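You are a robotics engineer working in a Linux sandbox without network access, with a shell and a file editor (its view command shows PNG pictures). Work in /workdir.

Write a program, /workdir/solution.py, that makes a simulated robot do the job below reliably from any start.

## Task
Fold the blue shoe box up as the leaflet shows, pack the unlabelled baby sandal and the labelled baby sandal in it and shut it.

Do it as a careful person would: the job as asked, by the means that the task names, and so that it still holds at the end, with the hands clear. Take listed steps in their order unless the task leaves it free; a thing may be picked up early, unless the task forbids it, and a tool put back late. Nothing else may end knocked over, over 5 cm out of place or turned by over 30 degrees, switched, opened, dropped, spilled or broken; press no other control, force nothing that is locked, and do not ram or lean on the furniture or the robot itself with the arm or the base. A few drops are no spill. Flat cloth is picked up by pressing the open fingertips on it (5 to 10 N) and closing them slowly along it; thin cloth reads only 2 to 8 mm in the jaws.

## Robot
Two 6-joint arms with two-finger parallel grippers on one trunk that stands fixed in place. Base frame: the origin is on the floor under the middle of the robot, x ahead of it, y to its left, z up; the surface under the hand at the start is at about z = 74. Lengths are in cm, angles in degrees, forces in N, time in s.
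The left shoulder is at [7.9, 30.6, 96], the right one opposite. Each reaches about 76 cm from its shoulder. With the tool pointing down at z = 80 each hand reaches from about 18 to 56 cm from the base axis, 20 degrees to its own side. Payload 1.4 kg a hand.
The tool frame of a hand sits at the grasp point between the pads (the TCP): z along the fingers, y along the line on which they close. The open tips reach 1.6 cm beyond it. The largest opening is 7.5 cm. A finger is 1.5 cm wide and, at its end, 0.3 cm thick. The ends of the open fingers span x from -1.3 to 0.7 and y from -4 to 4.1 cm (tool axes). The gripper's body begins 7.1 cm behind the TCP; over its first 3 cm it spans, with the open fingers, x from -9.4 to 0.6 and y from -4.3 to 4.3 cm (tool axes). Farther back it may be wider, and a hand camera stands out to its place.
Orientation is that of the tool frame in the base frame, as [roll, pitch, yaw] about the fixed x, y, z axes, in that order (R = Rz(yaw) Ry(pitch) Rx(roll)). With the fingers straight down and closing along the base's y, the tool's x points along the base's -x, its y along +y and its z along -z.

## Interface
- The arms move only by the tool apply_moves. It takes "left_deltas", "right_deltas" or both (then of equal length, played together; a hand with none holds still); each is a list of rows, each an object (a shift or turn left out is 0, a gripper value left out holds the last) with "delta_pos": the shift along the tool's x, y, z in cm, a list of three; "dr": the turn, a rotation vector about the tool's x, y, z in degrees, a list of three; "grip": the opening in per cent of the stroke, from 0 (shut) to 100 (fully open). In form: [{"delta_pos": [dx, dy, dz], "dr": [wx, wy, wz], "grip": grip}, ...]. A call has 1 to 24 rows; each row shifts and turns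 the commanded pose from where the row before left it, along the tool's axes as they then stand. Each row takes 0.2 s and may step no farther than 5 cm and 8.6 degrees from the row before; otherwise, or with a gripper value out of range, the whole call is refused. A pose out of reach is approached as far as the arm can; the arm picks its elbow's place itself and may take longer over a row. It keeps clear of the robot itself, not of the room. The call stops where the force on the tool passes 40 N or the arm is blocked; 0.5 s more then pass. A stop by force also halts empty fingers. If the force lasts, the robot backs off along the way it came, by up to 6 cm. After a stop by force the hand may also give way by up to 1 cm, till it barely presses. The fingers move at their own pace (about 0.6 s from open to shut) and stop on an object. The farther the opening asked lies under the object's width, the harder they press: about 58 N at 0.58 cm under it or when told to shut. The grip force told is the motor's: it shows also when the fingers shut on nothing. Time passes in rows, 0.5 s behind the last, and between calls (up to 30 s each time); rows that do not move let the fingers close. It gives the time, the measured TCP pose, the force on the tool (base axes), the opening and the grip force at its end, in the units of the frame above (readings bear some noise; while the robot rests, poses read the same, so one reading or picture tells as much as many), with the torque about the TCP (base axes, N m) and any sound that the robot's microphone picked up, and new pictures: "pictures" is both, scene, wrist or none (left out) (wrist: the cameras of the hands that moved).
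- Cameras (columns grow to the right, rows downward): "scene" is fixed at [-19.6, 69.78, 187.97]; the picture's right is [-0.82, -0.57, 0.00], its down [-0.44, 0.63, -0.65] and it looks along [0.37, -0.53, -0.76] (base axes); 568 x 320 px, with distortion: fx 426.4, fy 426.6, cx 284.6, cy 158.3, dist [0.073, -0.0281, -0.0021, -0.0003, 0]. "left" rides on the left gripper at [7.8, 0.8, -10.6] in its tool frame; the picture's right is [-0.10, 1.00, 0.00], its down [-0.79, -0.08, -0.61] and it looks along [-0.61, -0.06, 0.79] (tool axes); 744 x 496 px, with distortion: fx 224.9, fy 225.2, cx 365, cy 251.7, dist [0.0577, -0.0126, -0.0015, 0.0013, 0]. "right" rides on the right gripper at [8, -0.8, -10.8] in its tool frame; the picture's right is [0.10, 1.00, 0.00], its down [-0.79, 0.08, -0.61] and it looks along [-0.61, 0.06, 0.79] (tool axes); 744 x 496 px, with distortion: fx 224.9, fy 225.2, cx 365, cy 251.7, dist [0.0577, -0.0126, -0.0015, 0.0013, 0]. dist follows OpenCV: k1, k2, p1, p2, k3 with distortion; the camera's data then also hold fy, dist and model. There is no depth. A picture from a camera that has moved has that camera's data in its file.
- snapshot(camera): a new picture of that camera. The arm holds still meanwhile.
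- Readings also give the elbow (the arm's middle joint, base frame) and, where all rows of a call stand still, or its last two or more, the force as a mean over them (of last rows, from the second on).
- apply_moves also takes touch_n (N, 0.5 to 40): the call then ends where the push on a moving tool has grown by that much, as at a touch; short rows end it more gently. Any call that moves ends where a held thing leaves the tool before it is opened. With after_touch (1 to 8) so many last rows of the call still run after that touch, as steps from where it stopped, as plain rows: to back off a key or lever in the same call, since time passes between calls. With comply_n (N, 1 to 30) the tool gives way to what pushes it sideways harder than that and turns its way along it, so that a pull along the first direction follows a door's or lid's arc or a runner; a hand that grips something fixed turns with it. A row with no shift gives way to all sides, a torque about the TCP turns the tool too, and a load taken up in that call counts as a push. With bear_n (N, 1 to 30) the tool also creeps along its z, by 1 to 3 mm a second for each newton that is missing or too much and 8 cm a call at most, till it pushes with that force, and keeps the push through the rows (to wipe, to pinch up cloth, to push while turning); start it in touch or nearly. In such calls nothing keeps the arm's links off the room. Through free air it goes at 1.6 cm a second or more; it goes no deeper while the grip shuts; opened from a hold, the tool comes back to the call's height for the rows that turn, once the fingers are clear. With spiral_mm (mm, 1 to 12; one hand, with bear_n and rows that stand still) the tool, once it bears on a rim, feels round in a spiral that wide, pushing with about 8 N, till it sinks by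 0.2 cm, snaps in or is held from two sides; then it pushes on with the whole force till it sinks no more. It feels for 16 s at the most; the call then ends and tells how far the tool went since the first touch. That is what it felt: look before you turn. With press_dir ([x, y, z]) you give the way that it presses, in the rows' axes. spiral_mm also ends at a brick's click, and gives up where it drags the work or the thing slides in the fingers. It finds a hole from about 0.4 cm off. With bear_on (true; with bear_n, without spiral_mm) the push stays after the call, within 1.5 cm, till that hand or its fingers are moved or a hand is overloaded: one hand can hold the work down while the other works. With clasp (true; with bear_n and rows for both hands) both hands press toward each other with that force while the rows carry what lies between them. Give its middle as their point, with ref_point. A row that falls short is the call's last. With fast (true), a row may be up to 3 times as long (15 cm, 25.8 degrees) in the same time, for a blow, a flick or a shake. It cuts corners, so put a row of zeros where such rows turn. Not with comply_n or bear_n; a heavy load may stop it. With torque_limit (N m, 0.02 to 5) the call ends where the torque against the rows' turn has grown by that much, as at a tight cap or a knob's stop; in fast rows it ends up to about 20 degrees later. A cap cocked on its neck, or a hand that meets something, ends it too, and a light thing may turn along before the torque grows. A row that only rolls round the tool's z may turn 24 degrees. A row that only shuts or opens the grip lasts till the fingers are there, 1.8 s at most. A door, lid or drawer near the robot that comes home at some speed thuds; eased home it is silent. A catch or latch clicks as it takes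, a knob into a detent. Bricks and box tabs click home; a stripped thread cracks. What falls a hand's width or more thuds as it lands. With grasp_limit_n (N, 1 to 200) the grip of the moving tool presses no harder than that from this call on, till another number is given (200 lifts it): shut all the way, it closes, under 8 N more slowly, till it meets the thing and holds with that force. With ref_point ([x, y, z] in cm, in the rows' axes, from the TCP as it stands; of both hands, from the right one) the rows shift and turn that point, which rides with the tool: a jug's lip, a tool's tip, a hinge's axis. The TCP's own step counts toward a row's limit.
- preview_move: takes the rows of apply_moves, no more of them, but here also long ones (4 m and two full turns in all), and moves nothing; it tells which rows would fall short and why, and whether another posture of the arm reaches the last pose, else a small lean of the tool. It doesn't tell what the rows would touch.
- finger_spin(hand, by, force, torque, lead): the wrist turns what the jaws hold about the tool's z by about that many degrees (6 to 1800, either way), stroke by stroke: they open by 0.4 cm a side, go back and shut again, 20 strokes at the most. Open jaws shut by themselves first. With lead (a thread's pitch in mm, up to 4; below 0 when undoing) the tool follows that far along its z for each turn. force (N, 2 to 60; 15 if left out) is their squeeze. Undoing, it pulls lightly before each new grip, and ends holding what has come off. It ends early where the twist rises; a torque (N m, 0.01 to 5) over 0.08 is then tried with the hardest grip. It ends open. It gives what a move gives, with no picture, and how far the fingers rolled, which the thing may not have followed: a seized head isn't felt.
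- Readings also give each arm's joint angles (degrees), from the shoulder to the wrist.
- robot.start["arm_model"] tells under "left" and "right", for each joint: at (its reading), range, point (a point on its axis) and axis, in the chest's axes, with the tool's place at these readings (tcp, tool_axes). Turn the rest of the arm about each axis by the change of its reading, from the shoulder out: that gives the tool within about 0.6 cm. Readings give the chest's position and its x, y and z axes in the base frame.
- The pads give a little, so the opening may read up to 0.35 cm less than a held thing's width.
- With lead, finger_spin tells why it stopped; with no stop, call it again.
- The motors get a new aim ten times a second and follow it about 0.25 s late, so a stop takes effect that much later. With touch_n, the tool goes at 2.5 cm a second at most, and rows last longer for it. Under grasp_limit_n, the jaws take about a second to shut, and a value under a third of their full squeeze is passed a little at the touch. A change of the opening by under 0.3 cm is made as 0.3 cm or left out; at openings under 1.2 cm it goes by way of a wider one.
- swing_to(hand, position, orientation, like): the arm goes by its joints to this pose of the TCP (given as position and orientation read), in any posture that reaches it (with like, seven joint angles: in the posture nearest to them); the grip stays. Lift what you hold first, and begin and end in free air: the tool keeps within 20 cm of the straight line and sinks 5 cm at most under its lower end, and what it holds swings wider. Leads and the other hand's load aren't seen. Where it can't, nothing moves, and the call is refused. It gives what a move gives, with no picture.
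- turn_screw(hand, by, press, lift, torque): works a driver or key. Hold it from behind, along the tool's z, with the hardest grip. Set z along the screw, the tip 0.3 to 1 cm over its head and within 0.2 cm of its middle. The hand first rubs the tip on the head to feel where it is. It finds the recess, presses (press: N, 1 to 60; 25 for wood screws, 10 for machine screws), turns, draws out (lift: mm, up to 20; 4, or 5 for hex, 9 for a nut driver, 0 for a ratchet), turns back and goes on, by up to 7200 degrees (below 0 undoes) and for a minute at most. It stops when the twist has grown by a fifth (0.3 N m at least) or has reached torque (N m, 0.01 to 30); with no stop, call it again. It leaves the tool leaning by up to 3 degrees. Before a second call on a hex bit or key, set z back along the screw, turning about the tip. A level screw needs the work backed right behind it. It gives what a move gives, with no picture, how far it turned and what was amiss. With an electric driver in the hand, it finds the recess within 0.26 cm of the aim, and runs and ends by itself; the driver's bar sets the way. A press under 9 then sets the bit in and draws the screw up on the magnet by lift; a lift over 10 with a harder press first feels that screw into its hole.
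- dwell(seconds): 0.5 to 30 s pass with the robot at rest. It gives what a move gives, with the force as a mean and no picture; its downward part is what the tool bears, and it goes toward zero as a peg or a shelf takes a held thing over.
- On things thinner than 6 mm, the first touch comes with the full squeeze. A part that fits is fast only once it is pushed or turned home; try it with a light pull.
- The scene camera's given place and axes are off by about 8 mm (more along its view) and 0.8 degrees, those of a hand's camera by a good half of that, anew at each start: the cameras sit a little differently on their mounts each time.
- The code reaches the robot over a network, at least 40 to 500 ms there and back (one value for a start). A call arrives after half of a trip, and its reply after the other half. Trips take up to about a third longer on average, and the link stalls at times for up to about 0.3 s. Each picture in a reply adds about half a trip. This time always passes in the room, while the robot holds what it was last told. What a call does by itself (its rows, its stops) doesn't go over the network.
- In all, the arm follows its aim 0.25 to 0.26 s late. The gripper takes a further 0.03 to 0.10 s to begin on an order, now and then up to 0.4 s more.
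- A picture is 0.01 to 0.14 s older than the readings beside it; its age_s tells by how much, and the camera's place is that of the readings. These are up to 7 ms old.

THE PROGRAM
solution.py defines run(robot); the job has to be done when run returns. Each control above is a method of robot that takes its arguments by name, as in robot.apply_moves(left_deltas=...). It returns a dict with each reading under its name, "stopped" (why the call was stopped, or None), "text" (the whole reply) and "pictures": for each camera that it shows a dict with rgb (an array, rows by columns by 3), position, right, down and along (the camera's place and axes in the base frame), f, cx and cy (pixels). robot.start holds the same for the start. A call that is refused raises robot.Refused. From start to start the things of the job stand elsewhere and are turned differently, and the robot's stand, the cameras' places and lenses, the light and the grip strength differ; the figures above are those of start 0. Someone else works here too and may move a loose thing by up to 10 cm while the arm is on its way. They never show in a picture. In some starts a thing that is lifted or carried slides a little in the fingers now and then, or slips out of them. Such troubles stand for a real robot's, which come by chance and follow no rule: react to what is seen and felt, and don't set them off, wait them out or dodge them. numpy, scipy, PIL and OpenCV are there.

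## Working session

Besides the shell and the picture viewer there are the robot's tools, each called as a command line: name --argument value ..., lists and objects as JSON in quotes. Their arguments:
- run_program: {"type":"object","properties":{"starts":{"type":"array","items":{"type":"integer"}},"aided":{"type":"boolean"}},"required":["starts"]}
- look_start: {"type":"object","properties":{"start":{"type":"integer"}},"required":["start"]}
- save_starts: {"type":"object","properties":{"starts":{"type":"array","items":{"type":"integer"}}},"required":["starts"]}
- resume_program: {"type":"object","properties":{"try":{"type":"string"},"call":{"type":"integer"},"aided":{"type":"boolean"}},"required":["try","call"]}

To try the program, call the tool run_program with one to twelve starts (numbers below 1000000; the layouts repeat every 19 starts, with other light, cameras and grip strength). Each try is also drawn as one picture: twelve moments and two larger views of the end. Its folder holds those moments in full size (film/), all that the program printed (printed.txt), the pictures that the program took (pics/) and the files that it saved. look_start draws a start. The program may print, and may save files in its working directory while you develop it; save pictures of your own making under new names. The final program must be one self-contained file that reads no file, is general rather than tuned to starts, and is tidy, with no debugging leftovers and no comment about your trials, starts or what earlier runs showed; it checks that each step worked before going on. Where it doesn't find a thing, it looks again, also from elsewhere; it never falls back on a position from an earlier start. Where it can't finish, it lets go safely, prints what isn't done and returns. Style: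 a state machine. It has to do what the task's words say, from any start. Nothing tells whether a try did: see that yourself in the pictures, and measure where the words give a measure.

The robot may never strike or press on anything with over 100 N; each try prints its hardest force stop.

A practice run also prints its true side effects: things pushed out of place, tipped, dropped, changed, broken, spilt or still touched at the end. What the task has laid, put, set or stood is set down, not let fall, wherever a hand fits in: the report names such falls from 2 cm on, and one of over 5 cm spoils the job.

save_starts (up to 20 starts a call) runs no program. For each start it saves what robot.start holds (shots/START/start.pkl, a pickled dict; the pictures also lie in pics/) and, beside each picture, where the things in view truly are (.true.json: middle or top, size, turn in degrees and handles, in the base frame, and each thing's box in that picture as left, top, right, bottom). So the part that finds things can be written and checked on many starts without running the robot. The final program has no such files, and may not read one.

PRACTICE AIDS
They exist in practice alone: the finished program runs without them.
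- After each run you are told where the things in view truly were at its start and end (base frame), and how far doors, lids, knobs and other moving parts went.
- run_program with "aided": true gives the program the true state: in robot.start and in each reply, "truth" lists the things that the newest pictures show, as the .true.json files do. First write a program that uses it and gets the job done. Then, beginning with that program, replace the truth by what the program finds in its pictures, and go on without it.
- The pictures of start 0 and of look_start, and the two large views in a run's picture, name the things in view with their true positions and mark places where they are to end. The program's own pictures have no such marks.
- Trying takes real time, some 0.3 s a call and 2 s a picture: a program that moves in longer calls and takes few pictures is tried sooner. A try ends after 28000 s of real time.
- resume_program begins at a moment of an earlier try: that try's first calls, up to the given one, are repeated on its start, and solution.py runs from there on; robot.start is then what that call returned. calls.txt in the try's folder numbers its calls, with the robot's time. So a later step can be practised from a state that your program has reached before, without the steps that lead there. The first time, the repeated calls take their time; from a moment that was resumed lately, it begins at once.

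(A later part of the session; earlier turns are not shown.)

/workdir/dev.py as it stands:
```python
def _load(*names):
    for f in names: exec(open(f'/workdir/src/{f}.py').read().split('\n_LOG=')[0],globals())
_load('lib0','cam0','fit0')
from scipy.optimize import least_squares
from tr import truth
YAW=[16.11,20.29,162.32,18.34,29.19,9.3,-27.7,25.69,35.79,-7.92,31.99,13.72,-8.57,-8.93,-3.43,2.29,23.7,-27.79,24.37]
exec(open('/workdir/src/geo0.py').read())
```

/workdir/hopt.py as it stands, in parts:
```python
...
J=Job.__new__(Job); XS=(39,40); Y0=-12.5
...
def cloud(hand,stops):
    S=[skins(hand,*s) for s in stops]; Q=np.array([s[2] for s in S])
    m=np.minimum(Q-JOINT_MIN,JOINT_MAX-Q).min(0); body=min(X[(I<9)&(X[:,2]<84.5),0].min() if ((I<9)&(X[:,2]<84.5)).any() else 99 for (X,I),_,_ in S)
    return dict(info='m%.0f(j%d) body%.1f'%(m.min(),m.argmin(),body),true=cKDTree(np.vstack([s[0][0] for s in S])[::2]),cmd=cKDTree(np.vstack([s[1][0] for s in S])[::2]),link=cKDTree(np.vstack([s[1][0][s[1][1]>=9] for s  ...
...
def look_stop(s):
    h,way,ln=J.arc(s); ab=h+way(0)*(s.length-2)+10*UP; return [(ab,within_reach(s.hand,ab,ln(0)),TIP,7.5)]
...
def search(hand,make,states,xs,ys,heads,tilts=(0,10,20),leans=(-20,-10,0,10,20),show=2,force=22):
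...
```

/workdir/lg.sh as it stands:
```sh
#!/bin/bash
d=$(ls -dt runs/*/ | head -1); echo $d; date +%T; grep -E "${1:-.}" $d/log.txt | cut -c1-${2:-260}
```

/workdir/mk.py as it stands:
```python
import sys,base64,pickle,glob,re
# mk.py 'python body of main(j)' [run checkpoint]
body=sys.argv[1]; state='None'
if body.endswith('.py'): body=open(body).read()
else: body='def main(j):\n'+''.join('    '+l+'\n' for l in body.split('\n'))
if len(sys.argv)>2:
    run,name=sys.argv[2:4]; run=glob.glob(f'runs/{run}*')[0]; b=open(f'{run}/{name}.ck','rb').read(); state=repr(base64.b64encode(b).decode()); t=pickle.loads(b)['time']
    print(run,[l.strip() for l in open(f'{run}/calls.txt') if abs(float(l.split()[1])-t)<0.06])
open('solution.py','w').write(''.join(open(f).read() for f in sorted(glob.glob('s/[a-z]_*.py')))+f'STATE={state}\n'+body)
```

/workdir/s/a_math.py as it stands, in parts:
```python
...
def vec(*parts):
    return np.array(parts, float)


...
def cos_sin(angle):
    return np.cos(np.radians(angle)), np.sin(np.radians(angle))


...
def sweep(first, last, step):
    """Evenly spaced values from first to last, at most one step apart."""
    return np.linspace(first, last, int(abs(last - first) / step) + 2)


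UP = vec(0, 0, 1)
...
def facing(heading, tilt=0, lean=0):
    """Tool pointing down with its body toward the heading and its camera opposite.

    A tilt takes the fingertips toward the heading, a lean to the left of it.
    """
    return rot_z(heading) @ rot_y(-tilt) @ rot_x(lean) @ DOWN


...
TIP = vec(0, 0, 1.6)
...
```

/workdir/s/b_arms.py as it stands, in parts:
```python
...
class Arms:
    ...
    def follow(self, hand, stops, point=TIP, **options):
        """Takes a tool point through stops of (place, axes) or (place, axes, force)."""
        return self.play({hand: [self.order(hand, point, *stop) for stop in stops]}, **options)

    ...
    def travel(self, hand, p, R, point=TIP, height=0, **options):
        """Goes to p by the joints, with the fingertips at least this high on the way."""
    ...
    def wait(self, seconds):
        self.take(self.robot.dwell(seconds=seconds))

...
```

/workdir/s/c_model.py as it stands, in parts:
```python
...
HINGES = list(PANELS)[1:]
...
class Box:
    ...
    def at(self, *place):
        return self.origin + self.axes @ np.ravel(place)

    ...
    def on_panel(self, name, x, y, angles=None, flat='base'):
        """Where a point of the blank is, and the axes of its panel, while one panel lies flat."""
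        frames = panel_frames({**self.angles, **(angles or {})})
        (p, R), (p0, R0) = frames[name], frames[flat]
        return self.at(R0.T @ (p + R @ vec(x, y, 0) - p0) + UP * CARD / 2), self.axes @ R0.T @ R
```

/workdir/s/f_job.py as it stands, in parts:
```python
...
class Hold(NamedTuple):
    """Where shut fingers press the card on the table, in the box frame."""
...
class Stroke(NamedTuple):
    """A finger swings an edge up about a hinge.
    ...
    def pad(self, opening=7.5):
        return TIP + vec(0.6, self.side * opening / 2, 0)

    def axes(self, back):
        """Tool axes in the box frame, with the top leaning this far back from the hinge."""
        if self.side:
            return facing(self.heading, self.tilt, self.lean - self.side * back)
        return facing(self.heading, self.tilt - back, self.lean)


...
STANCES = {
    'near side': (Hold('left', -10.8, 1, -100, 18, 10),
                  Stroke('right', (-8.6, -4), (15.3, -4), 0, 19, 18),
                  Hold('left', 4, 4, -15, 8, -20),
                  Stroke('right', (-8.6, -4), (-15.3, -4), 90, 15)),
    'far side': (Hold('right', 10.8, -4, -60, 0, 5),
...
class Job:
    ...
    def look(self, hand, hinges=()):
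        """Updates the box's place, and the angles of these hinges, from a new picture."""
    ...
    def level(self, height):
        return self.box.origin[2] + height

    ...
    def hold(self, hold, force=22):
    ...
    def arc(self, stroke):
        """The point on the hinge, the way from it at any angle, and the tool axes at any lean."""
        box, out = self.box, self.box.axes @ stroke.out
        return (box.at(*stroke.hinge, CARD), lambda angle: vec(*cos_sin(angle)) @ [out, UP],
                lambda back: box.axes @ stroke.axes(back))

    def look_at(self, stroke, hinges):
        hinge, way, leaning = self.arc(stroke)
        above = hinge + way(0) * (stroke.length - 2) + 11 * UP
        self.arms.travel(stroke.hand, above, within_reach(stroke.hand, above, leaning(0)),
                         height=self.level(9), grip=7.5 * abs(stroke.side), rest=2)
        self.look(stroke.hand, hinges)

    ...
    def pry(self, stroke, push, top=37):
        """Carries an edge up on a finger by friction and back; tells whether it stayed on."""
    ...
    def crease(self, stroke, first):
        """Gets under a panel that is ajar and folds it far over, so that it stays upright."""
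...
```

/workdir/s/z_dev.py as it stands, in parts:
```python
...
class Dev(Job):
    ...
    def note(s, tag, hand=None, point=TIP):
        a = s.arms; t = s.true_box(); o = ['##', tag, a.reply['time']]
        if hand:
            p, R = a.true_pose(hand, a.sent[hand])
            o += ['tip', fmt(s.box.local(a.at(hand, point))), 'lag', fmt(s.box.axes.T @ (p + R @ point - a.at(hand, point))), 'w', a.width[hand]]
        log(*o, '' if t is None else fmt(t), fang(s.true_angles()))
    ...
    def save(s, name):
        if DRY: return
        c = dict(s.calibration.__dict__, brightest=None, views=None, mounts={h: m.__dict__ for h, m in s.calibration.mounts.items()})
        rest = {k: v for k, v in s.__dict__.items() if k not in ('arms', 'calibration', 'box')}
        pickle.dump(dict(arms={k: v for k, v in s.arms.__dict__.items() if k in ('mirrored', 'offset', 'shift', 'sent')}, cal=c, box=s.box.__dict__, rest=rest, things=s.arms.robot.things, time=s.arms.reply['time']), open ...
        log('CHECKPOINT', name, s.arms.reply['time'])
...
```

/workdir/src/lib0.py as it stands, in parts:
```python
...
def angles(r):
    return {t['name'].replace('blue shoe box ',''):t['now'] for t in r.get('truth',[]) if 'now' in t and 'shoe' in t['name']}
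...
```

View /workdir/v/a.png

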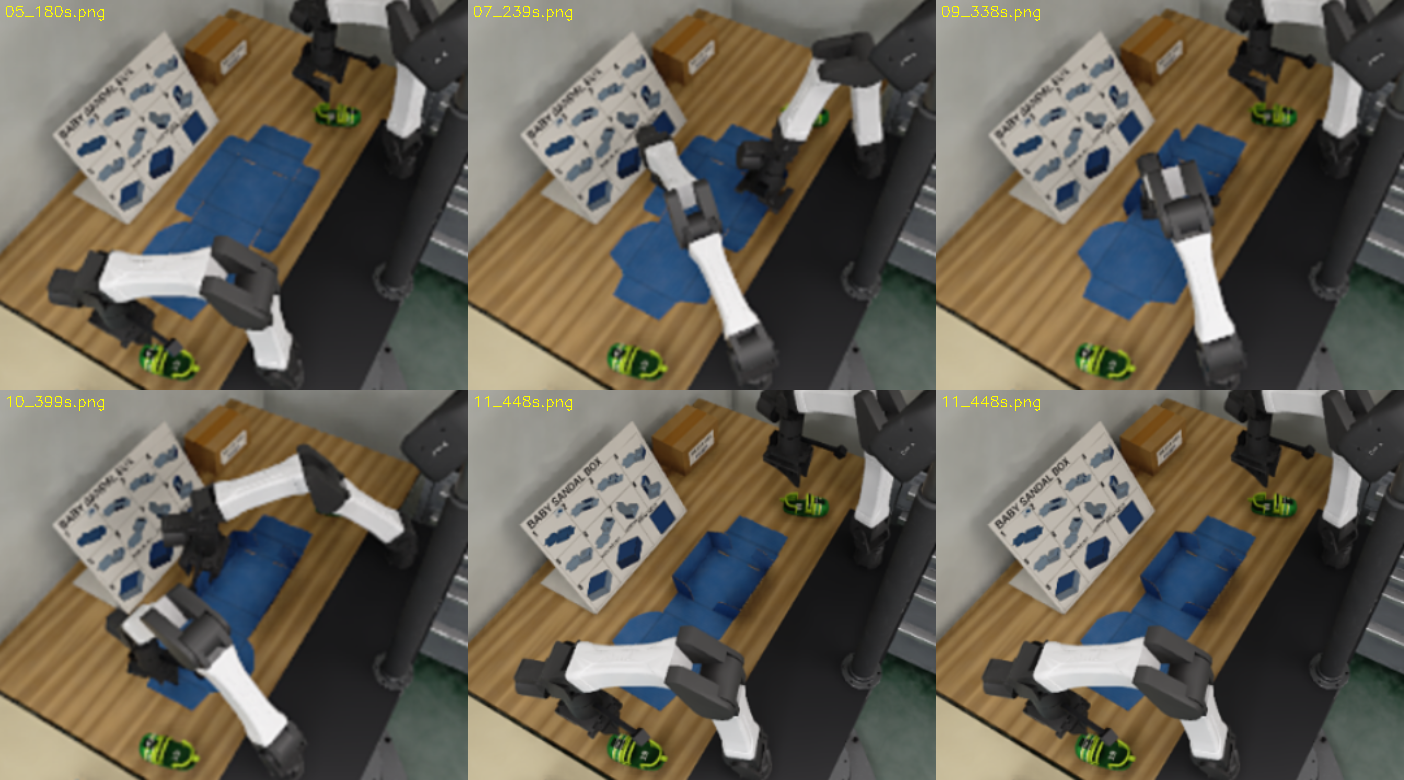

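```bash
cd /workdir; cat >> s/f_job.py <<'E'

    def lift_chain(self, hand, stroke, first, last):
        """Gets shut fingers under the end of a chain of panels that is ajar and raises it."""
        hinge, way, leaning = self.arc(stroke)
        R, contact = leaning(28), TIP + vec(0, stroke.side * -0.97, -2.3)

        def stop(angle, gap=0, push=1):
            force = way(angle + 90) * 1.5 - way(angle) * np.interp(angle, (35, 70), (3, 0))
            return hinge + way(angle) * stroke.length + way(0) * gap, R, force * push

        p = stop(first, 1.8)[0]
        self.arms.travel(hand, p + 5 * UP, R, contact, height=self.level(9), grip=0)
        self.arms.follow(hand, [(p + z * UP, R) for z in (3, 1.5, 0.5, 0)]
                         + [stop(first, 0.9, 0), stop(first, 0, 0.5)]
                         + [stop(a) for a in sweep(first, last, 4)], contact)

    def roll_front(self, hand):
        """Folds the inner wall over the ears, one finger inside and one outside the front wall."""
        arms, box, opening = self.arms, self.box, 5.2
        finger = TIP + vec(0, opening / 2, 0)
        for front, over, lean, ahead, down in (
                (65, 8, 22, 1.2, -0.7), (78, 8, 16, 1.5, 0), (92, 10, 12, 2.5, 0), (94, 20, 10, 4.5, 1),
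                (94, 35, 8, 4.5, 2.5), (94, 50, 6, 3.5, 3.5), (93, 65, 4, 3, 4), (92, 80, 2, 2, 4.5),
                (91, 95, 0, 2, 4.5), (90, 110, 0, 2, 4), (89, 125, 0, 2, 3.5), (89, 140, 0, 2, 3)):
            state = {'front wall': front, 'wall top': over / 2, 'inner wall': over / 2}
            p, R = box.on_panel('inner wall', 0, -21.2, state)
            arms.follow(hand, [(p - R[:, 2] * 0.2, box.axes @ facing(0, 0, lean), box.axes @ vec(0, ahead, -down))], finger, grip=opening, rest=1)
            self.note('roll %d %d' % (front, over), hand, finger)
        R = box.axes @ facing(0)
        for width, y in ((3.5, -8.3), (2, -8.7), (0, -8.75)):
            arms.follow(hand, [(box.at(0, y, 2.6), R, box.axes @ vec(0, 2, -2))], grip=width, rest=4, grasp_limit_n=20)
            self.note('pinch %.1f' % width, hand)
        arms.wait(1)
        self.note('pinched', hand)
        arms.follow(hand, [(box.at(0, -8.75, z), R) for z in (2.6, 2.6, 2.6, 5, 8, 11, 14)], grip=4, rest=2)
        self.note('left', hand)
E
cat > m1.py <<'E'
def main(j):
    st = Stroke('right', (0, -9.05), (0, -22.8), -90, 15)
    j.hold(Hold('left', 0, 4, -20, 20, -20))
    j.look_at(st, [])
    ok = j.pry(st, 5.5); j.note('pried %s' % ok)
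    st = Stroke('right', (0, -9.05), (0, -22.7), 0)
    j.look_at(st, ['front wall'])
    j.save('ajar_front')
    if not ok: return
    j.lift_chain('right', st, max(j.box.angles['front wall'], 11), 55); j.note('lifted', 'right')
    j.roll_front('right')
    j.look('right')
    j.save('front')
E
python3 mk.py m1.py 041 ears; python3 dry.py 15 | head -30
```

```text
runs/041_start15 ['182 448.1 s apply_moves']
hold:803 | card 0.3 ('left', 'plate')
roll_front:1044 | card 0.3 ('right', 'f2up')
roll_front:1044 | card 0.4 ('right', 'f2up')
roll_front:1044 | card 0.3 ('right', 'f2up')
roll_front:1048 | card 0.8 ('right', 'f2up')
dry ok 32 calls 60 s
```

```bash
cd /workdir; cat > h3.py <<'E'
from hopt import *
S={'near side':75,'far side':75,**{n:80 for n in HINGES if 'ear' in n.split()}}
def cl():
    s=Stroke('right',(0,-9.05),(0,-22.8),-90,15); h,way,ln=J.arc(s); push=5.5
    st=look_stop(s)+[(h+way(a)*(s.length+g),ln(-a/5),s.pad(),0,-way(a)*f) for a,g,f in ((0,1,0),(3,0,push),(12,0,push),(24,0,push),(37,0,push),(37,0,0))]
    for y,z,l in ((-9,11,10),(-4.5,10,5),(-3.5,7,0),(-5,3,0)): st.append((C.at(-1,y,z),facing(0,0,l),TIP+vec(0,2.6,0),5.2,vec(0,3,-3)))
    return cloud('right',st)
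search('left',cl,[S],(-3,0,3),(3,5,6.5),(-110,-90,-70,-50,-30,-10,10,30,60,90),tilts=(0,10,20,30),leans=(-30,-20,-10,0,10),show=8)
E
time python3 h3.py
```

```text
   m28(j5) body34.5 m28(j5) body35.5
     Hold left (0, 6.5, -10, 20, -10) hand 4.0 cmd 4.4 card 1.1 margin 57
     Hold left (0, 5, -10, 20, -20) hand 4.1 cmd 5.7 card 1.1 margin 63
     Hold left (0, 6.5, -30, 30, -20) hand 4.7 cmd 6.0 card 0.8 margin 72
     Hold left (0, 6.5, 30, 0, -10) hand 5.4 cmd 4.8 card 0.2 margin 38
     Hold left (0, 6.5, 10, 0, -10) hand 4.6 cmd 4.0 card 0.1 margin 32
     Hold left (0, 6.5, -30, 20, -20) hand 3.9 cmd 6.0 card 0.6 margin 58
     Hold left (3, 6.5, 30, 0, -10) hand 4.0 cmd 5.1 card 0.1 margin 32
     Hold left (-3, 5, -10, 10, -20) hand 4.2 cmd 4.8 card 0.4 margin 55
real	0m11.142s
user	0m11.149s
sys	0m0.099s
```

```bash
cd /workdir; sed -i "s/Hold('left', 0, 4, -20, 20, -20)/Hold('left', -1, 4.5, -10, 24, -14)/" m1.py; sed -i "s/box.on_panel('inner wall', 0, -21.2, state)/box.on_panel('inner wall', -1, -21.2, state)/; s/box.at(0, y, 2.6)/box.at(-1, y, 2.6)/; s/box.at(0, -8.75, z)/box.at(-1, -8.75, z)/" s/f_job.py; python3 mk.py m1.py 041 ears; python3 dry.py 15 2.5| head -30
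```

```text
runs/041_start15 ['182 448.1 s apply_moves']
hold:803 | command body 17.5
hold:803 | card 0.9 ('left', 'plate')
roll_front:1044 | card 0.7 ('right', 'f2up')
roll_front:1044 | card 0.7 ('right', 'f2up')
roll_front:1044 | card 0.8 ('right', 'f2up')
roll_front:1048 | card 1.0 ('right', 'f2up')
dry ok 32 calls 60 s
```

```bash
cd /workdir; sed -i "s/Hold('left', -1, 4.5, -10, 24, -14)/Hold('left', -0.5, 4.5, -10, 20, -14)/" m1.py; python3 mk.py m1.py 041 ears; python3 dry.py 15 2.5| head -3
```

```text
runs/041_start15 ['182 448.1 s apply_moves']
roll_front:1040 | command 3.2 ('phi', 'f1up')
roll_front:1040 | command 3.2 ('phi', 'f1up')
roll_front:1044 | card 0.7 ('right', 'f2up')
```

resume_program --try "041_start15" --call 182 --aided true

```text
start 15: the program ran to its end; ended at 517 s after 35 calls; force stops 0; side effects: bx box is still touched; picture: runs/042_start15/film.png
truly, at the start (base frame, cm): blue shoe box middle [36.0, -11.9, 74.1], turned 2.0 degrees; unlabelled baby sandal middle [31.0, 37.4, 76.6], turned -78.0 degrees; blue shoe box inside top [36.0, -11.7, 74.2], turned 2.0 degrees; labelled baby sandal middle [30.4, -47.1, 76.6], turned 114.0 degrees; folded child t-shirt middle [35.1, 60.8, 79.1], turned -90.0 degrees; blue shoe box lid flap middle [34.5, 23.9, 74.1], turned to 0.0 degrees (shut 90.0, open 0.0); folded child t-shirt middle [35.3, 61.5, 77.1], turned -89.0 degrees; folded child t-shirt middle [34.1, 60.9, 75.0], turned -91.0 degrees; tape dispenser middle [-7.0, -73.0, 99.6], turned -160.0 degrees; blue shoe box lid middle [35.0, 12.5, 74.1], turned to -0.0 degrees (shut 90.0, open 0.0); blue shoe box left lid wing middle [24.1, 12.4, 74.1], turned to -0.0 degrees (shut 90.0, open 0.0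); blue shoe box inner wall middle [36.8, -31.4, 74.1], turned to -0.0 degrees (shut 90.0, open 0.0); blue shoe box left front ear middle [24.5, -24.1, 74.1], turned to -0.0 degrees (shut 90.0, open 0.0); blue shoe box wall top middle [36.6, -27.9, 74.1], turned to -0.0 degrees (shut 90.0, open 0.0); blue shoe box right lid wing middle [45.8, 13.3, 74.1], turned to 0.0 degrees (shut 90.0, open 0.0); blue shoe box front wall middle [36.5, -24.3, 74.1], turned to -0.0 degrees (shut 90.0, open 0.0)
truly, at the end (base frame, cm): blue shoe box middle [38.2, -12.6, 74.1], turned -1.0 degrees; unlabelled baby sandal middle [31.0, 37.4, 76.6], turned -78.0 degrees; blue shoe box inside top [38.2, -12.5, 74.2], turned -1.0 degrees; labelled baby sandal middle [30.4, -47.1, 76.6], turned 114.0 degrees; blue shoe box inner wall middle [38.0, -24.6, 83.5], turned to 21.9 degrees (shut 90.0, open 0.0); blue shoe box back wall middle [38.5, -0.2, 74.1], turned to 0.1 degrees (shut 90.0, open 0.0); blue shoe box left back ear middle [31.5, -3.1, 78.2], turned to 79.0 degrees (shut 90.0, open 0.0); blue shoe box right back ear middle [45.2, -3.5, 78.1], turned to 80.0 degrees (shut 90.0, open 0.0); blue shoe box wall top middle [38.0, -25.3, 80.0], turned to 24.9 degrees (shut 90.0, open 0.0); blue shoe box left side middle [28.5, -12.4, 77.3], turned to 71.5 degrees (shut 90.0, open 0.0); blue shoe box right side middle [47.8, -12.8, 77.3], turned to 73.5 degrees (shut 90.0, open 0.0); blue shoe box left front ear middle [31.1, -21.6, 78.2], turned to 82.5 degrees (shut 90.0, open 0.0); blue shoe box front wall middle [38.0, -23.5, 76.9], turned to 57.1 degrees (shut 90.0, open 0.0); blue shoe box right front ear middle [44.8, -21.9, 78.1], turned to 82.5 degrees (shut 90.0, open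 0.0); blue shoe box lid middle [38.8, 11.7, 74.1], turned to -0.1 degrees (shut 90.0, open 0.0); blue shoe box left lid wing middle [27.9, 12.4, 74.2], turned to 1.0 degrees (shut 90.0, open 0.0)
truly, parts that move: blue shoe box lid flap turns from 90 (shut) to 0 (open) degrees: 0 at the start, 0 to 0.4 on the way, 0 at the end; blue shoe box lid turns from 90 (shut) to 0 (open) degrees: -0 at the start, -0.1 to 1 on the way, -0.1 at the end; blue shoe box left lid wing turns from 90 (shut) to 0 (open) degrees: -0 at the start, -0 to 1.2 on the way, 1 at the end; blue shoe box inner wall turns from 90 (shut) to 0 (open) degrees: -0 at the start, -1.4 to 48.1 on the way, 21.9 at the end; blue shoe box left front ear turns from 90 (shut) to 0 (open) degrees: -0 at the start, -0 to 139.9 on the way, 82.5 at the end; blue shoe box wall top turns from 90 (shut) to 0 (open) degrees: -0 at the start, -0 to 46.4 on the way, 24.9 at the end; blue shoe box right lid wing turns from 90 (shut) to 0 (open) degrees: 0 at the start, 0 to 12.6 on the way, 12.5 at the end; blue shoe box front wall turns from 90 (shut) to 0 (open) degrees: -0 at the start, -2.1 to 100.5 on the way, 57.1 at the end
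```

```bash
cd /workdir; ./lg.sh . 200 | sed 's/FWi=[0-9]* //; s/[NF]BE=[0-9]* //g' | head -40
```

```text
runs/042_start15/
03:17:00
look 29 l 452.7 (143, 0.59) off (0.2 0.7 0.6) box (37.7 -13.0 -1.1) err (-0.5 -0.3 -0.1)  | dA NFE=2 FFE=3 NS=2 FS=2
look 30 r 460.9 (60, 0.85) off (-0.5 -0.4 -0.7) box (37.9 -12.6 -1.1) err (-0.3 0.1 -0.1)  | dA 
## pushed 0.10 467.9 tip (-0.1 -22.8 0.1) lag (-1.0 2.8 -0.5) w 0.0 (38.2 -12.7 -1.0 0.0) NFE=80 FFE=77 NS=72 FS=78
## pried 469.8 tip (-0.2 -22.5 2.0) lag (-0.4 2.6 -0.0) w 0.0 (38.2 -12.7 -1.0 0.0) IW=6 NFE=80 WT=6 FW=3 FFE=77 NS=72 FS=78
## pried 472.6 tip (-0.2 -19.2 7.6) lag (-0.3 1.4 0.1) w 0.0 (38.2 -12.7 -1.0 0.0) IW=15 NFE=80 WT=34 FW=13 FFE=77 NS=72 FS=78
## pried True 479.8 (38.2 -12.6 -1.0 0.0) NFE=80 WT=11 FFE=77 NS=72 FS=78
look 31 r 484.1 (135, 0.83) off (-0.0 -0.6 0.5) box (38.2 -12.7 -1.2) err (-0.0 -0.1 -0.2)  | dA NS=3 FS=2
CHECKPOINT ajar_front 484.1
## lifted 490.9 tip (0.1 -16.8 8.7) lag (-0.2 0.9 0.4) w 0.0 (38.2 -12.6 -1.0 0.0) IW=12 NFE=80 WT=44 FW=21 FFE=77 NS=72 FS=78
## roll 65 8 492.6 tip (-0.4 -13.6 11.4) lag (-0.6 0.5 0.3) w 5.22 (38.2 -12.6 -1.0 0.0) IW=10 NFE=80 WT=40 FW=45 FFE=77 NS=72 FS=78
## roll 78 8 493.8 tip (-0.5 -10.7 12.1) lag (-0.5 0.2 0.2) w 5.24 (38.2 -12.6 -1.0 0.0) IW=10 NFE=80 WT=40 FW=60 FFE=80 NS=72 FS=76
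## roll 92 10 495.0 tip (-0.8 -6.9 12.2) lag (-0.1 0.0 0.3) w 5.24 (38.2 -12.6 -1.0 0.0) IW=8 NFE=86 WT=36 FW=82 FFE=87 NS=70 FS=74
## roll 94 20 496.1 tip (-0.9 -5.1 12.1) lag (0.0 0.3 0.1) w 5.24 (38.2 -12.6 -1.0 0.0) IW=7 NFE=100 WT=33 FW=91 FFE=99 NS=70 FS=74
## roll 94 35 497.3 tip (-0.9 -3.9 11.3) lag (0.1 0.3 -0.1) w 5.22 (38.2 -12.6 -1.0 0.0) IW=10 NFE=108 WT=38 FW=94 FFE=106 NS=71 FS=75
## roll 94 50 498.5 tip (-0.9 -3.3 10.4) lag (0.0 0.1 -0.5) w 5.24 (38.2 -12.6 -1.0 0.0) IW=13 NFE=114 WT=43 FW=95 FFE=111 NS=72 FS=76
## roll 93 65 499.7 tip (-0.9 -2.7 9.5) lag (-0.0 -0.1 -0.8) w 5.24 (38.2 -12.6 -1.0 0.0) IW=17 NFE=121 WT=46 FW=97 FFE=119 NS=74 FS=77
## roll 92 80 500.8 tip (-0.9 -2.5 8.9) lag (-0.1 -0.5 -1.6) w 5.24 (38.2 -12.6 -1.0 0.0) IW=28 NFE=123 WT=41 FW=97 FFE=121 NS=75 FS=77
## roll 91 95 502.0 tip (-0.9 -2.2 8.3) lag (-0.0 -0.7 -2.2) w 5.22 (38.2 -12.6 -1.0 0.0) IW=39 NFE=128 WT=33 FW=99 FFE=127 NS=77 FS=77
## roll 90 110 503.2 tip (-0.9 -2.2 8.1) lag (-0.1 -1.0 -3.1) w 5.24 (38.2 -12.6 -1.0 0.0) IW=44 NFE=128 WT=30 FW=99 FFE=128 NS=77 FS=77
## roll 89 125 504.3 tip (-0.8 -2.3 7.9) lag (-0.1 -1.4 -3.9) w 5.24 (38.2 -12.6 -1.0 0.0) IW=48 NFE=129 WT=28 FW=99 FFE=129 NS=78 FS=78
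## roll 89 140 505.6 tip (-0.8 -2.4 7.9) lag (-0.1 -2.1 -4.8) w 5.24 (38.2 -12.6 -1.0 0.0) IW=41 NFE=131 WT=35 FW=99 FFE=131 NS=78 FS=78
## pinch 3.5 507.4 tip (-0.9 -5.5 7.4) lag (0.1 -1.8 -5.0) w 3.68 (38.2 -12.6 -1.0 0.0) IW=33 NFE=134 WT=42 FW=100 FFE=134 NS=79 FS=79
## pinch 2.0 509.1 tip (-1.0 -6.3 7.3) lag (0.1 -1.4 -4.9) w 2.14 (38.2 -12.6 -1.0 0.0) IW=30 NFE=136 WT=45 FW=100 FFE=136 NS=79 FS=79
## pinch 0.0 512.3 tip (-0.7 -6.5 7.3) lag (-0.2 -1.3 -4.9) w 0.0 (38.2 -12.6 -1.0 0.0) IW=29 NFE=139 WT=46 FW=100 FFE=139 NS=80 FS=80
## pinched 514.1 tip (-0.7 -6.5 7.3) lag (-0.2 -1.3 -4.9) w 0.0 (38.2 -12.6 -1.0 0.0) IW=29 NFE=140 WT=46 FW=100 FFE=140 NS=80 FS=80
## left 516.6 tip (-1.1 -8.4 13.8) lag (0.1 -0.3 0.2) w 4.0 (38.2 -12.6 -1.0 0.0) IW=22 NFE=82 WT=25 FW=57 FFE=82 NS=72 FS=74
look 32 r 516.6 (171, 0.98) off (-0.2 -0.5 -0.9) box (38.3 -12.9 -1.1) err (0.1 -0.3 -0.1)  | dA IW=-3 WT=2 FW=5 NS=4
CHECKPOINT front 516.6
```

```bash
cd /workdir; python3 - <<'E'
s=open('s/f_job.py').read()
a=s.index("    def lift_chain(")
s=s[:a]+'''    def roll_front(self, hand):
        """Folds the inner wall over the ears, one finger inside and one outside the front wall."""
        arms, box, opening = self.arms, self.box, 5.2

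        def stop(front, over, y, lean, push=1):
            state = {'front wall': front, 'wall top': over * 0.7, 'inner wall': over * 0.3}
            p, R = box.on_panel('inner wall', -1, y, state)
            c, s = cos_sin(front)
            force = vec(0, c, -s) * 4.5 + vec(0, np.interp(front, (70, 85), (0, 1.2)), 0)
            return p - R[:, 2] * 0.15, box.axes @ facing(0, 0, lean), box.axes @ force * push

        wedge = TIP + vec(0, 0.9, -2)
        p, R, _ = stop(0, 0, -24.6, 28)
        arms.travel(hand, p + 7 * UP, R, wedge, height=self.level(9), grip=0)
        arms.follow(hand, [(p + z * UP, R) for z in (5, 3.5, 2.5, 2)]
                    + [(p + 2 * UP + box.axes[:, 1] * 1.5, R)]
                    + [stop(*state, -22.8, 28, push) for *state, push in (
                        (2, 14, 0.4), (5, 22, 0.8), (9, 32, 1), (13, 44, 1), (20, 50, 1),
                        (28, 50, 1))], wedge)
        self.note('lifted', hand)
        finger = TIP + vec(0, opening / 2, 0)
        for front, over, lean in ((42, 50, 22), (55, 50, 16), (67, 50, 12), (76, 50, 10),
                                  (80, 55, 8), (81, 67, 6), (82, 80, 4), (83, 92, 2), (85, 104, 0),
                                  (86, 116, 0), (87, 128, 0), (88, 140, 0)):
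            arms.follow(hand, [stop(front, over, -21.1, lean)], finger, grip=opening, rest=1)
            self.note('roll %d %d' % (front, over), hand, finger)
        R = box.axes @ facing(0)
        for width, y in ((3.5, -8.3), (2, -8.7), (0, -8.75)):
            arms.follow(hand, [(box.at(-1, y, 2.6), R, box.axes @ vec(0, 2, -2))], grip=width, rest=4, grasp_limit_n=20)
            self.note('pinch %.1f' % width, hand)
        arms.wait(1)
        self.note('pinched', hand)
        arms.follow(hand, [(box.at(-1, -8.75, z), R) for z in (2.6, 2.6, 2.6, 5, 8, 11, 14)], grip=4, rest=2)
        self.note('left', hand)
'''
open('s/f_job.py','w').write(s)
E
cat > m1.py <<'E'
def main(j):
    j.roll_front('right')
    j.look('right')
    j.save('front')
E
python3 mk.py m1.py 042 ajar_front; python3 dry.py 15 | head -30
```

```text
runs/042_start15 ['196 484.1 s apply_moves']
roll_front:1043 | card 0.7 ('right', 'f2up')
roll_front:1043 | card 0.7 ('right', 'f2up')
roll_front:1043 | card 0.8 ('right', 'f2up')
roll_front:1047 | card 1.0 ('right', 'f2up')
dry ok 20 calls 26 s
```

resume_program --try "042_start15" --call 196 --aided true

```text
start 15: the program ran to its end; ended at 520 s after 20 calls; force stops 0; side effects: bx box is still touched; picture: runs/043_start15/film.png
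truly, at the start (base frame, cm): blue shoe box middle [36.0, -11.9, 74.1], turned 2.0 degrees; unlabelled baby sandal middle [31.0, 37.4, 76.6], turned -78.0 degrees; blue shoe box inside top [36.0, -11.7, 74.2], turned 2.0 degrees; labelled baby sandal middle [30.4, -47.1, 76.6], turned 114.0 degrees; folded child t-shirt middle [35.1, 60.8, 79.1], turned -90.0 degrees; blue shoe box lid flap middle [34.5, 23.9, 74.1], turned to 0.0 degrees (shut 90.0, open 0.0); folded child t-shirt middle [35.3, 61.5, 77.1], turned -89.0 degrees; folded child t-shirt middle [34.1, 60.9, 75.0], turned -91.0 degrees; tape dispenser middle [-7.0, -73.0, 99.6], turned -160.0 degrees; blue shoe box lid middle [35.0, 12.5, 74.1], turned to -0.0 degrees (shut 90.0, open 0.0); blue shoe box left lid wing middle [24.1, 12.4, 74.1], turned to -0.0 degrees (shut 90.0, open 0.0); blue shoe box inner wall middle [36.8, -31.4, 74.1], turned to -0.0 degrees (shut 90.0, open 0.0); blue shoe box left front ear middle [24.5, -24.1, 74.1], turned to -0.0 degrees (shut 90.0, open 0.0); blue shoe box wall top middle [36.6, -27.9, 74.1], turned to -0.0 degrees (shut 90.0, open 0.0); blue shoe box right lid wing middle [45.8, 13.3, 74.1], turned to 0.0 degrees (shut 90.0, open 0.0); blue shoe box front wall middle [36.5, -24.3, 74.1], turned to -0.0 degrees (shut 90.0, open 0.0)
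truly, at the end (base frame, cm): blue shoe box middle [38.2, -12.6, 74.1], turned -1.0 degrees; unlabelled baby sandal middle [31.0, 37.4, 76.6], turned -78.0 degrees; blue shoe box inside top [38.2, -12.4, 74.2], turned -1.0 degrees; labelled baby sandal middle [30.4, -47.1, 76.6], turned 114.0 degrees; blue shoe box inner wall middle [38.0, -24.5, 83.3], turned to 15.3 degrees (shut 90.0, open 0.0); blue shoe box back wall middle [38.5, -0.2, 74.1], turned to 0.1 degrees (shut 90.0, open 0.0); blue shoe box left back ear middle [31.5, -3.1, 78.2], turned to 79.0 degrees (shut 90.0, open 0.0); blue shoe box right back ear middle [44.8, -3.4, 77.9], turned to 80.0 degrees (shut 90.0, open 0.0); blue shoe box wall top middle [37.9, -25.5, 79.9], turned to 37.6 degrees (shut 90.0, open 0.0); blue shoe box left side middle [28.5, -12.4, 77.3], turned to 71.5 degrees (shut 90.0, open 0.0); blue shoe box right side middle [47.5, -12.8, 77.4], turned to 78.8 degrees (shut 90.0, open 0.0); blue shoe box left front ear middle [31.1, -21.6, 78.2], turned to 82.8 degrees (shut 90.0, open 0.0); blue shoe box front wall middle [38.0, -23.6, 76.9], turned to 54.6 degrees (shut 90.0, open 0.0); blue shoe box right front ear middle [44.4, -22.0, 77.9], turned to 80.2 degrees (shut 90.0, open 0.0); blue shoe box lid middle [38.8, 11.8, 74.1], turned to -0.1 degrees (shut 90.0, open 0.0); blue shoe box left lid wing middle [27.9, 12.4, 74.2], turned to 1.0 degrees (shut 90.0, open 0.0)
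truly, parts that move: blue shoe box lid flap turns from 90 (shut) to 0 (open) degrees: 0 at the start, 0 to 0 on the way, 0 at the end; blue shoe box lid turns from 90 (shut) to 0 (open) degrees: -0 at the start, -0.1 to -0 on the way, -0.1 at the end; blue shoe box left lid wing turns from 90 (shut) to 0 (open) degrees: -0 at the start, -0 to 1.1 on the way, 1 at the end; blue shoe box inner wall turns from 90 (shut) to 0 (open) degrees: -0 at the start, -1.4 to 34.1 on the way, 15.3 at the end; blue shoe box left front ear turns from 90 (shut) to 0 (open) degrees: -0 at the start, -0 to 139.1 on the way, 82.8 at the end; blue shoe box wall top turns from 90 (shut) to 0 (open) degrees: -0 at the start, -0 to 70.1 on the way, 37.6 at the end; blue shoe box right lid wing turns from 90 (shut) to 0 (open) degrees: 0 at the start, 0 to 12.5 on the way, 12.5 at the end; blue shoe box front wall turns from 90 (shut) to 0 (open) degrees: -0 at the start, -0 to 96.3 on the way, 54.6 at the end
```

```bash
cd /workdir; ./lg.sh . 200 | sed 's/FWi=[0-9]* //; s/[NF]BE=[0-9]* //g' | head -40
```

```text
runs/043_start15/
03:22:24
## lifted 489.1 tip (-1.0 -16.4 7.3) lag (-0.3 1.1 0.6) w 0.0 (38.2 -12.6 -1.0 0.0) IW=12 NFE=80 WT=61 FW=11 FFE=77 NS=72 FS=78
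## roll 42 50 490.8 tip (-1.1 -13.8 9.2) lag (-0.2 0.6 0.4) w 5.22 (38.2 -12.6 -1.0 0.0) IW=11 NFE=80 WT=65 FW=30 FFE=77 NS=71 FS=78
## roll 55 50 492.0 tip (-1.0 -11.5 10.0) lag (-0.1 0.4 0.3) w 5.22 (38.2 -12.6 -1.0 0.0) IW=11 NFE=80 WT=68 FW=42 FFE=77 NS=71 FS=78
## roll 67 50 493.1 tip (-1.0 -9.5 10.1) lag (-0.1 0.3 0.3) w 5.22 (38.2 -12.6 -1.0 0.0) IW=10 NFE=80 WT=70 FW=53 FFE=78 NS=71 FS=77
## roll 76 50 494.4 tip (-1.0 -7.8 10.1) lag (-0.0 0.2 0.3) w 5.22 (38.2 -12.6 -1.0 0.0) IW=10 NFE=80 WT=70 FW=64 FFE=81 NS=71 FS=75
## roll 80 55 495.6 tip (-1.0 -6.7 10.0) lag (-0.1 0.3 -0.0) w 5.22 (38.2 -12.6 -1.0 0.0) IW=9 NFE=84 WT=68 FW=71 FFE=84 NS=70 FS=75
## roll 81 67 496.8 tip (-1.0 -5.5 9.6) lag (-0.0 0.1 -0.6) w 5.24 (38.2 -12.6 -1.0 0.0) IW=9 NFE=98 WT=67 FW=79 FFE=94 NS=70 FS=74
## roll 82 80 497.9 tip (-1.0 -4.2 8.9) lag (-0.1 -0.4 -1.0) w 5.24 (38.2 -12.6 -1.0 0.0) IW=9 NFE=115 WT=66 FW=88 FFE=111 NS=73 FS=76
## roll 83 92 499.1 tip (-1.0 -3.3 8.2) lag (-0.1 -0.9 -1.4) w 5.24 (38.2 -12.6 -1.0 0.0) IW=11 NFE=131 WT=65 FW=95 FFE=125 NS=78 FS=80
## roll 85 104 500.3 tip (-1.0 -3.1 7.9) lag (-0.0 -0.8 -2.3) w 5.22 (38.2 -12.6 -1.0 0.0) IW=16 NFE=134 WT=61 FW=96 FFE=129 NS=79 FS=81
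## roll 86 116 501.5 tip (-1.0 -3.1 7.7) lag (-0.0 -0.9 -3.2) w 5.22 (38.2 -12.6 -1.0 0.0) IW=25 NFE=135 WT=55 FW=96 FFE=129 NS=79 FS=81
## roll 87 128 502.6 tip (-1.0 -3.1 7.5) lag (-0.1 -1.3 -4.0) w 5.22 (38.2 -12.6 -1.0 0.0) IW=34 NFE=136 WT=48 FW=96 FFE=129 NS=80 FS=81
## roll 88 140 503.8 tip (-0.8 -3.3 7.4) lag (-0.2 -1.7 -4.9) w 5.24 (38.2 -12.6 -1.0 0.0) IW=34 NFE=136 WT=48 FW=96 FFE=130 NS=80 FS=82
## pinch 3.5 506.2 tip (-0.9 -6.2 7.2) lag (0.1 -1.1 -4.8) w 4.18 (38.2 -12.6 -1.0 0.0) IW=31 NFE=137 WT=51 FW=96 FFE=131 NS=81 FS=82
## pinch 2.0 508.0 tip (-0.9 -6.7 7.2) lag (0.0 -1.0 -4.8) w 3.52 (38.2 -12.6 -1.0 0.0) IW=30 NFE=137 WT=53 FW=96 FFE=132 NS=81 FS=82
## pinch 0.0 514.7 tip (-0.9 -6.8 7.2) lag (0.0 -1.0 -4.8) w 2.86 (38.2 -12.6 -1.0 0.0) IW=26 NFE=139 WT=57 FW=96 FFE=135 NS=82 FS=83
## pinched 516.5 tip (-0.9 -6.9 7.2) lag (0.0 -0.9 -4.8) w 2.68 (38.2 -12.6 -1.0 0.0) IW=24 NFE=139 WT=58 FW=96 FFE=135 NS=82 FS=83
## left 519.0 tip (-1.1 -8.6 13.8) lag (0.1 -0.2 0.2) w 4.0 (38.2 -12.6 -1.0 0.0) IW=15 NFE=83 WT=38 FW=55 FFE=80 NS=72 FS=79
look 32 r 519.0 (173, 0.76) off (-0.5 -0.0 -0.6) box (38.2 -12.8 -1.0) err (-0.0 -0.2 -0.0)  | dA WT=5 FFE=3 NS=4 FS=3
CHECKPOINT front 519.0
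```

```bash
cd /workdir; cat > m3.py <<'E'
def main(j):
    hold, st = STANCES['far side'][2:]
    j.hold(hold); j.look_at(st, ['far side']); j.crease(st, 10); j.arms.wait(2); j.note('rest')
    a = j.arms; hinge, way, leaning = j.arc(st); R = leaning(5); pad = st.pad(3)
    place = lambda q: hinge + way(q) * 4.6
    for force, waits in ((3.5, (2,)), (3.5, (30,)), (3.5, (30, 30, 30)), (8, (2,)), (13, (2,)), (13, (30,))):
        a.follow('right', [(place(60) + 4 * UP, R), (place(60), R)] + [(place(q), R, way(q + 90) * np.interp(q, (75, 130, 140), (0.5, 3.5, force))) for q in sweep(75, 140, 8)], pad, grip=3, rest=2)
        j.note('pushed %s' % force, 'right', pad)
        for w in waits: a.wait(w); j.note('held %s' % w, 'right', pad)
        a.follow('right', [(place(q), R) for q in (135, 125, 110, 95, 80, 66, 60)], pad, rest=3); j.note('rest')
        a.wait(5); j.note('rest+5')
E
python3 mk.py m3.py 036 ajar_far_side; python3 dry.py 15 | sort | uniq | head -30
```

```text
runs/036_start15 ['124 303.0 s apply_moves']
dry ok 37 calls 261 s
```

resume_program --try "036_start15" --call 124 --aided true

```text
start 15: the program ran to its end; ended at 572 s after 38 calls; force stops 0; side effects: bx box is still touched; bx box right side is still touched; picture: runs/044_start15/film.png
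truly, at the start (base frame, cm): blue shoe box middle [36.0, -11.9, 74.1], turned 2.0 degrees; unlabelled baby sandal middle [31.0, 37.4, 76.6], turned -78.0 degrees; blue shoe box inside top [36.0, -11.7, 74.2], turned 2.0 degrees; labelled baby sandal middle [30.4, -47.1, 76.6], turned 114.0 degrees; folded child t-shirt middle [35.1, 60.8, 79.1], turned -90.0 degrees; blue shoe box lid flap middle [34.5, 23.9, 74.1], turned to 0.0 degrees (shut 90.0, open 0.0); folded child t-shirt middle [35.3, 61.5, 77.1], turned -89.0 degrees; folded child t-shirt middle [34.1, 60.9, 75.0], turned -91.0 degrees; tape dispenser middle [-7.0, -73.0, 99.6], turned -160.0 degrees; blue shoe box lid middle [35.0, 12.5, 74.1], turned to -0.0 degrees (shut 90.0, open 0.0); blue shoe box left lid wing middle [24.1, 12.4, 74.1], turned to -0.0 degrees (shut 90.0, open 0.0); blue shoe box inner wall middle [36.8, -31.4, 74.1], turned to -0.0 degrees (shut 90.0, open 0.0); blue shoe box left front ear middle [24.5, -24.1, 74.1], turned to -0.0 degrees (shut 90.0, open 0.0); blue shoe box wall top middle [36.6, -27.9, 74.1], turned to -0.0 degrees (shut 90.0, open 0.0); blue shoe box right lid wing middle [45.8, 13.3, 74.1], turned to 0.0 degrees (shut 90.0, open 0.0); blue shoe box front wall middle [36.5, -24.3, 74.1], turned to -0.0 degrees (shut 90.0, open 0.0)
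truly, at the end (base frame, cm): blue shoe box middle [39.5, -12.5, 74.1], turned -1.0 degrees; unlabelled baby sandal middle [31.0, 37.4, 76.6], turned -78.0 degrees; blue shoe box inside top [39.5, -12.3, 74.2], turned -1.0 degrees; labelled baby sandal middle [30.4, -47.1, 76.6], turned 114.0 degrees; blue shoe box right side middle [48.2, -12.5, 77.5], turned to 89.0 degrees (shut 90.0, open 0.0); blue shoe box back wall middle [39.6, -0.1, 74.1], turned to 0.2 degrees (shut 90.0, open 0.0); blue shoe box left back ear middle [29.9, -0.6, 77.2], turned to 0.7 degrees (shut 90.0, open 0.0); blue shoe box right front ear middle [50.0, -23.6, 77.4], turned to -40.1 degrees (shut 90.0, open 0.0); blue shoe box left side middle [29.8, -12.4, 77.3], turned to 70.6 degrees (shut 90.0, open 0.0); blue shoe box right back ear middle [50.2, -1.5, 77.4], turned to -40.1 degrees (shut 90.0, open 0.0); blue shoe box front wall middle [39.4, -24.9, 74.1], turned to -0.0 degrees (shut 90.0, open 0.0); blue shoe box lid middle [39.7, 11.9, 74.1], turned to -0.1 degrees (shut 90.0, open 0.0); blue shoe box wall top middle [39.4, -28.5, 74.1], turned to 0.0 degrees (shut 90.0, open 0.0); blue shoe box left lid wing middle [28.9, 12.4, 74.2], turned to 0.9 degrees (shut 90.0, open 0.0); blue shoe box inner wall middle [39.4, -32.0, 74.1], turned to -0.1 degrees (shut 90.0, open 0.0); blue shoe box left front ear middle [29.7, -24.1, 77.3], turned to 0.1 degrees (shut 90.0, open 0.0)
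truly, parts that move: blue shoe box lid flap turns from 90 (shut) to 0 (open) degrees: 0 at the start, 0 to 0.3 on the way, 0.2 at the end; blue shoe box lid turns from 90 (shut) to 0 (open) degrees: -0 at the start, -0.5 to 0.2 on the way, -0.1 at the end; blue shoe box left lid wing turns from 90 (shut) to 0 (open) degrees: -0 at the start, -0 to 3.7 on the way, 0.9 at the end; blue shoe box inner wall turns from 90 (shut) to 0 (open) degrees: -0 at the start, -0.1 to -0 on the way, -0.1 at the end; blue shoe box left front ear turns from 90 (shut) to 0 (open) degrees: -0 at the start, -0 to 0.1 on the way, 0.1 at the end; blue shoe box wall top turns from 90 (shut) to 0 (open) degrees: -0 at the start, -0 to 0.2 on the way, 0 at the end; blue shoe box right lid wing turns from 90 (shut) to 0 (open) degrees: 0 at the start, -0.1 to 12.7 on the way, 12.7 at the end; blue shoe box front wall turns from 90 (shut) to 0 (open) degrees: -0 at the start, -0 to 0.9 on the way, -0 at the end
```

```bash
cd /workdir; ./lg.sh . 200 | sed 's/FWi=[0-9]* //; s/NS=[0-9]* //g; s/w 3.* (/(/' | head -40
```

```text
runs/044_start15/
03:33:42
look 17 l 306.5 (184, 0.59) off (0.1 1.0 0.6) box (39.7 -12.7 2.1) err (-0.5 -0.2 0.1)  | dA 
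look 18 r 314.5 (154, 0.45) off (-0.0 -1.7 -0.2) box (40.5 -12.7 2.2) err (0.3 -0.2 0.2) FS=9 | dA 
## half 322.7 tip (13.0 -4.1 3.7) lag (-5.1 -0.3 -1.3) w 7.5 (40.2 -12.5 2.0 0.0) FS=46
## creased 330.2 tip (5.2 -4.0 3.3) lag (-2.7 -0.4 -1.2) (40.1 -12.5 2.0 0.0) FFE=-3 FBE=-3 FS=137
## rest 335.2 (40.1 -12.5 2.0 0.0) FS=79
## pushed 3.5 338.8 tip (5.2 -4.1 3.3) lag (-2.7 -0.3 -1.2) (40.1 -12.5 2.0 0.0) FFE=-3 FBE=-3 FS=138
## held 2 341.5 tip (5.2 -4.1 3.3) lag (-2.7 -0.3 -1.2) (40.1 -12.5 2.0 0.0) FFE=-3 FBE=-3 FS=138
## rest 344.3 (40.1 -12.5 2.0 0.0) FS=81
## rest+5 350.1 (40.1 -12.4 2.0 0.0) FS=81
## pushed 3.5 353.7 tip (5.1 -4.1 3.3) lag (-2.6 -0.3 -1.1) (40.1 -12.4 2.0 0.0) FFE=-4 FBE=-4 FS=138
## held 30 384.4 tip (5.1 -4.1 3.3) lag (-2.6 -0.3 -1.1) (40.1 -12.4 2.0 0.0) FFE=-5 FBE=-5 FS=138
## rest 387.2 (40.1 -12.4 2.0 0.0) FS=82
## rest+5 392.9 (40.1 -12.4 2.0 0.0) FS=82
## pushed 3.5 396.5 tip (5.1 -4.1 3.4) lag (-2.6 -0.3 -1.2) (40.1 -12.4 2.0 0.0) FFE=-3 FBE=-3 FS=138
## held 30 427.3 tip (5.0 -4.1 3.4) lag (-2.5 -0.3 -1.2) (40.1 -12.4 1.0 0.0) FFE=-4 FBE=-4 FS=138
## held 30 458.1 tip (4.9 -4.1 3.4) lag (-2.5 -0.3 -1.2) (40.0 -12.4 1.0 0.0) FFE=-4 FBE=-4 FS=138
## held 30 488.8 tip (4.9 -4.1 3.4) lag (-2.4 -0.3 -1.2) (40.0 -12.4 1.0 0.0) FFE=-4 FBE=-4 FS=138
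## rest 491.6 (40.0 -12.4 1.0 0.0) FS=82
## rest+5 497.4 (40.0 -12.4 1.0 0.0) FS=82
## pushed 8 500.9 tip (4.7 -4.1 3.0) lag (-5.6 -0.8 -1.8) (40.0 -12.4 1.0 0.0) FFE=-10 FBE=-10 FS=142
## held 2 503.7 tip (4.7 -4.2 3.0) lag (-5.5 -0.8 -1.8) (40.0 -12.4 1.0 0.0) FFE=-11 FBE=-11 FS=142
## rest 506.6 (40.0 -12.4 1.0 0.0) FS=84
## rest+5 512.4 (40.0 -12.4 1.0 0.0) FS=84
## pushed 13 516.2 tip (4.2 -4.2 2.7) lag (-8.7 -1.4 -2.0) (40.0 -12.4 1.0 0.0) FFE=-19 FBE=-19 FS=145
## held 2 519.0 tip (4.2 -4.2 2.6) lag (-8.6 -1.4 -1.9) (39.9 -12.4 1.0 0.0) FFE=-26 FBE=-26 FS=147
## rest 522.2 (39.9 -12.4 1.0 0.0) FFE=-9 FBE=-9 FS=87
## rest+5 527.9 (39.9 -12.4 1.0 0.0) FFE=-9 FBE=-9 FS=87
## pushed 13 531.7 tip (3.8 -4.2 2.5) lag (-8.3 -1.3 -1.8) (39.9 -12.4 1.0 0.0) FFE=-28 FBE=-28 FS=149
## held 30 562.5 tip (2.8 -4.3 2.0) lag (-7.3 -1.2 -1.3) (39.5 -12.5 0.0 0.0) FFE=-72 FBE=-72 FS=160
## rest 565.7 (39.5 -12.5 -1.0 0.0) FFE=-40 FBE=-40 FS=89
## rest+5 571.4 (39.5 -12.5 -1.0 0.0) FFE=-40 FBE=-40 FS=89
```

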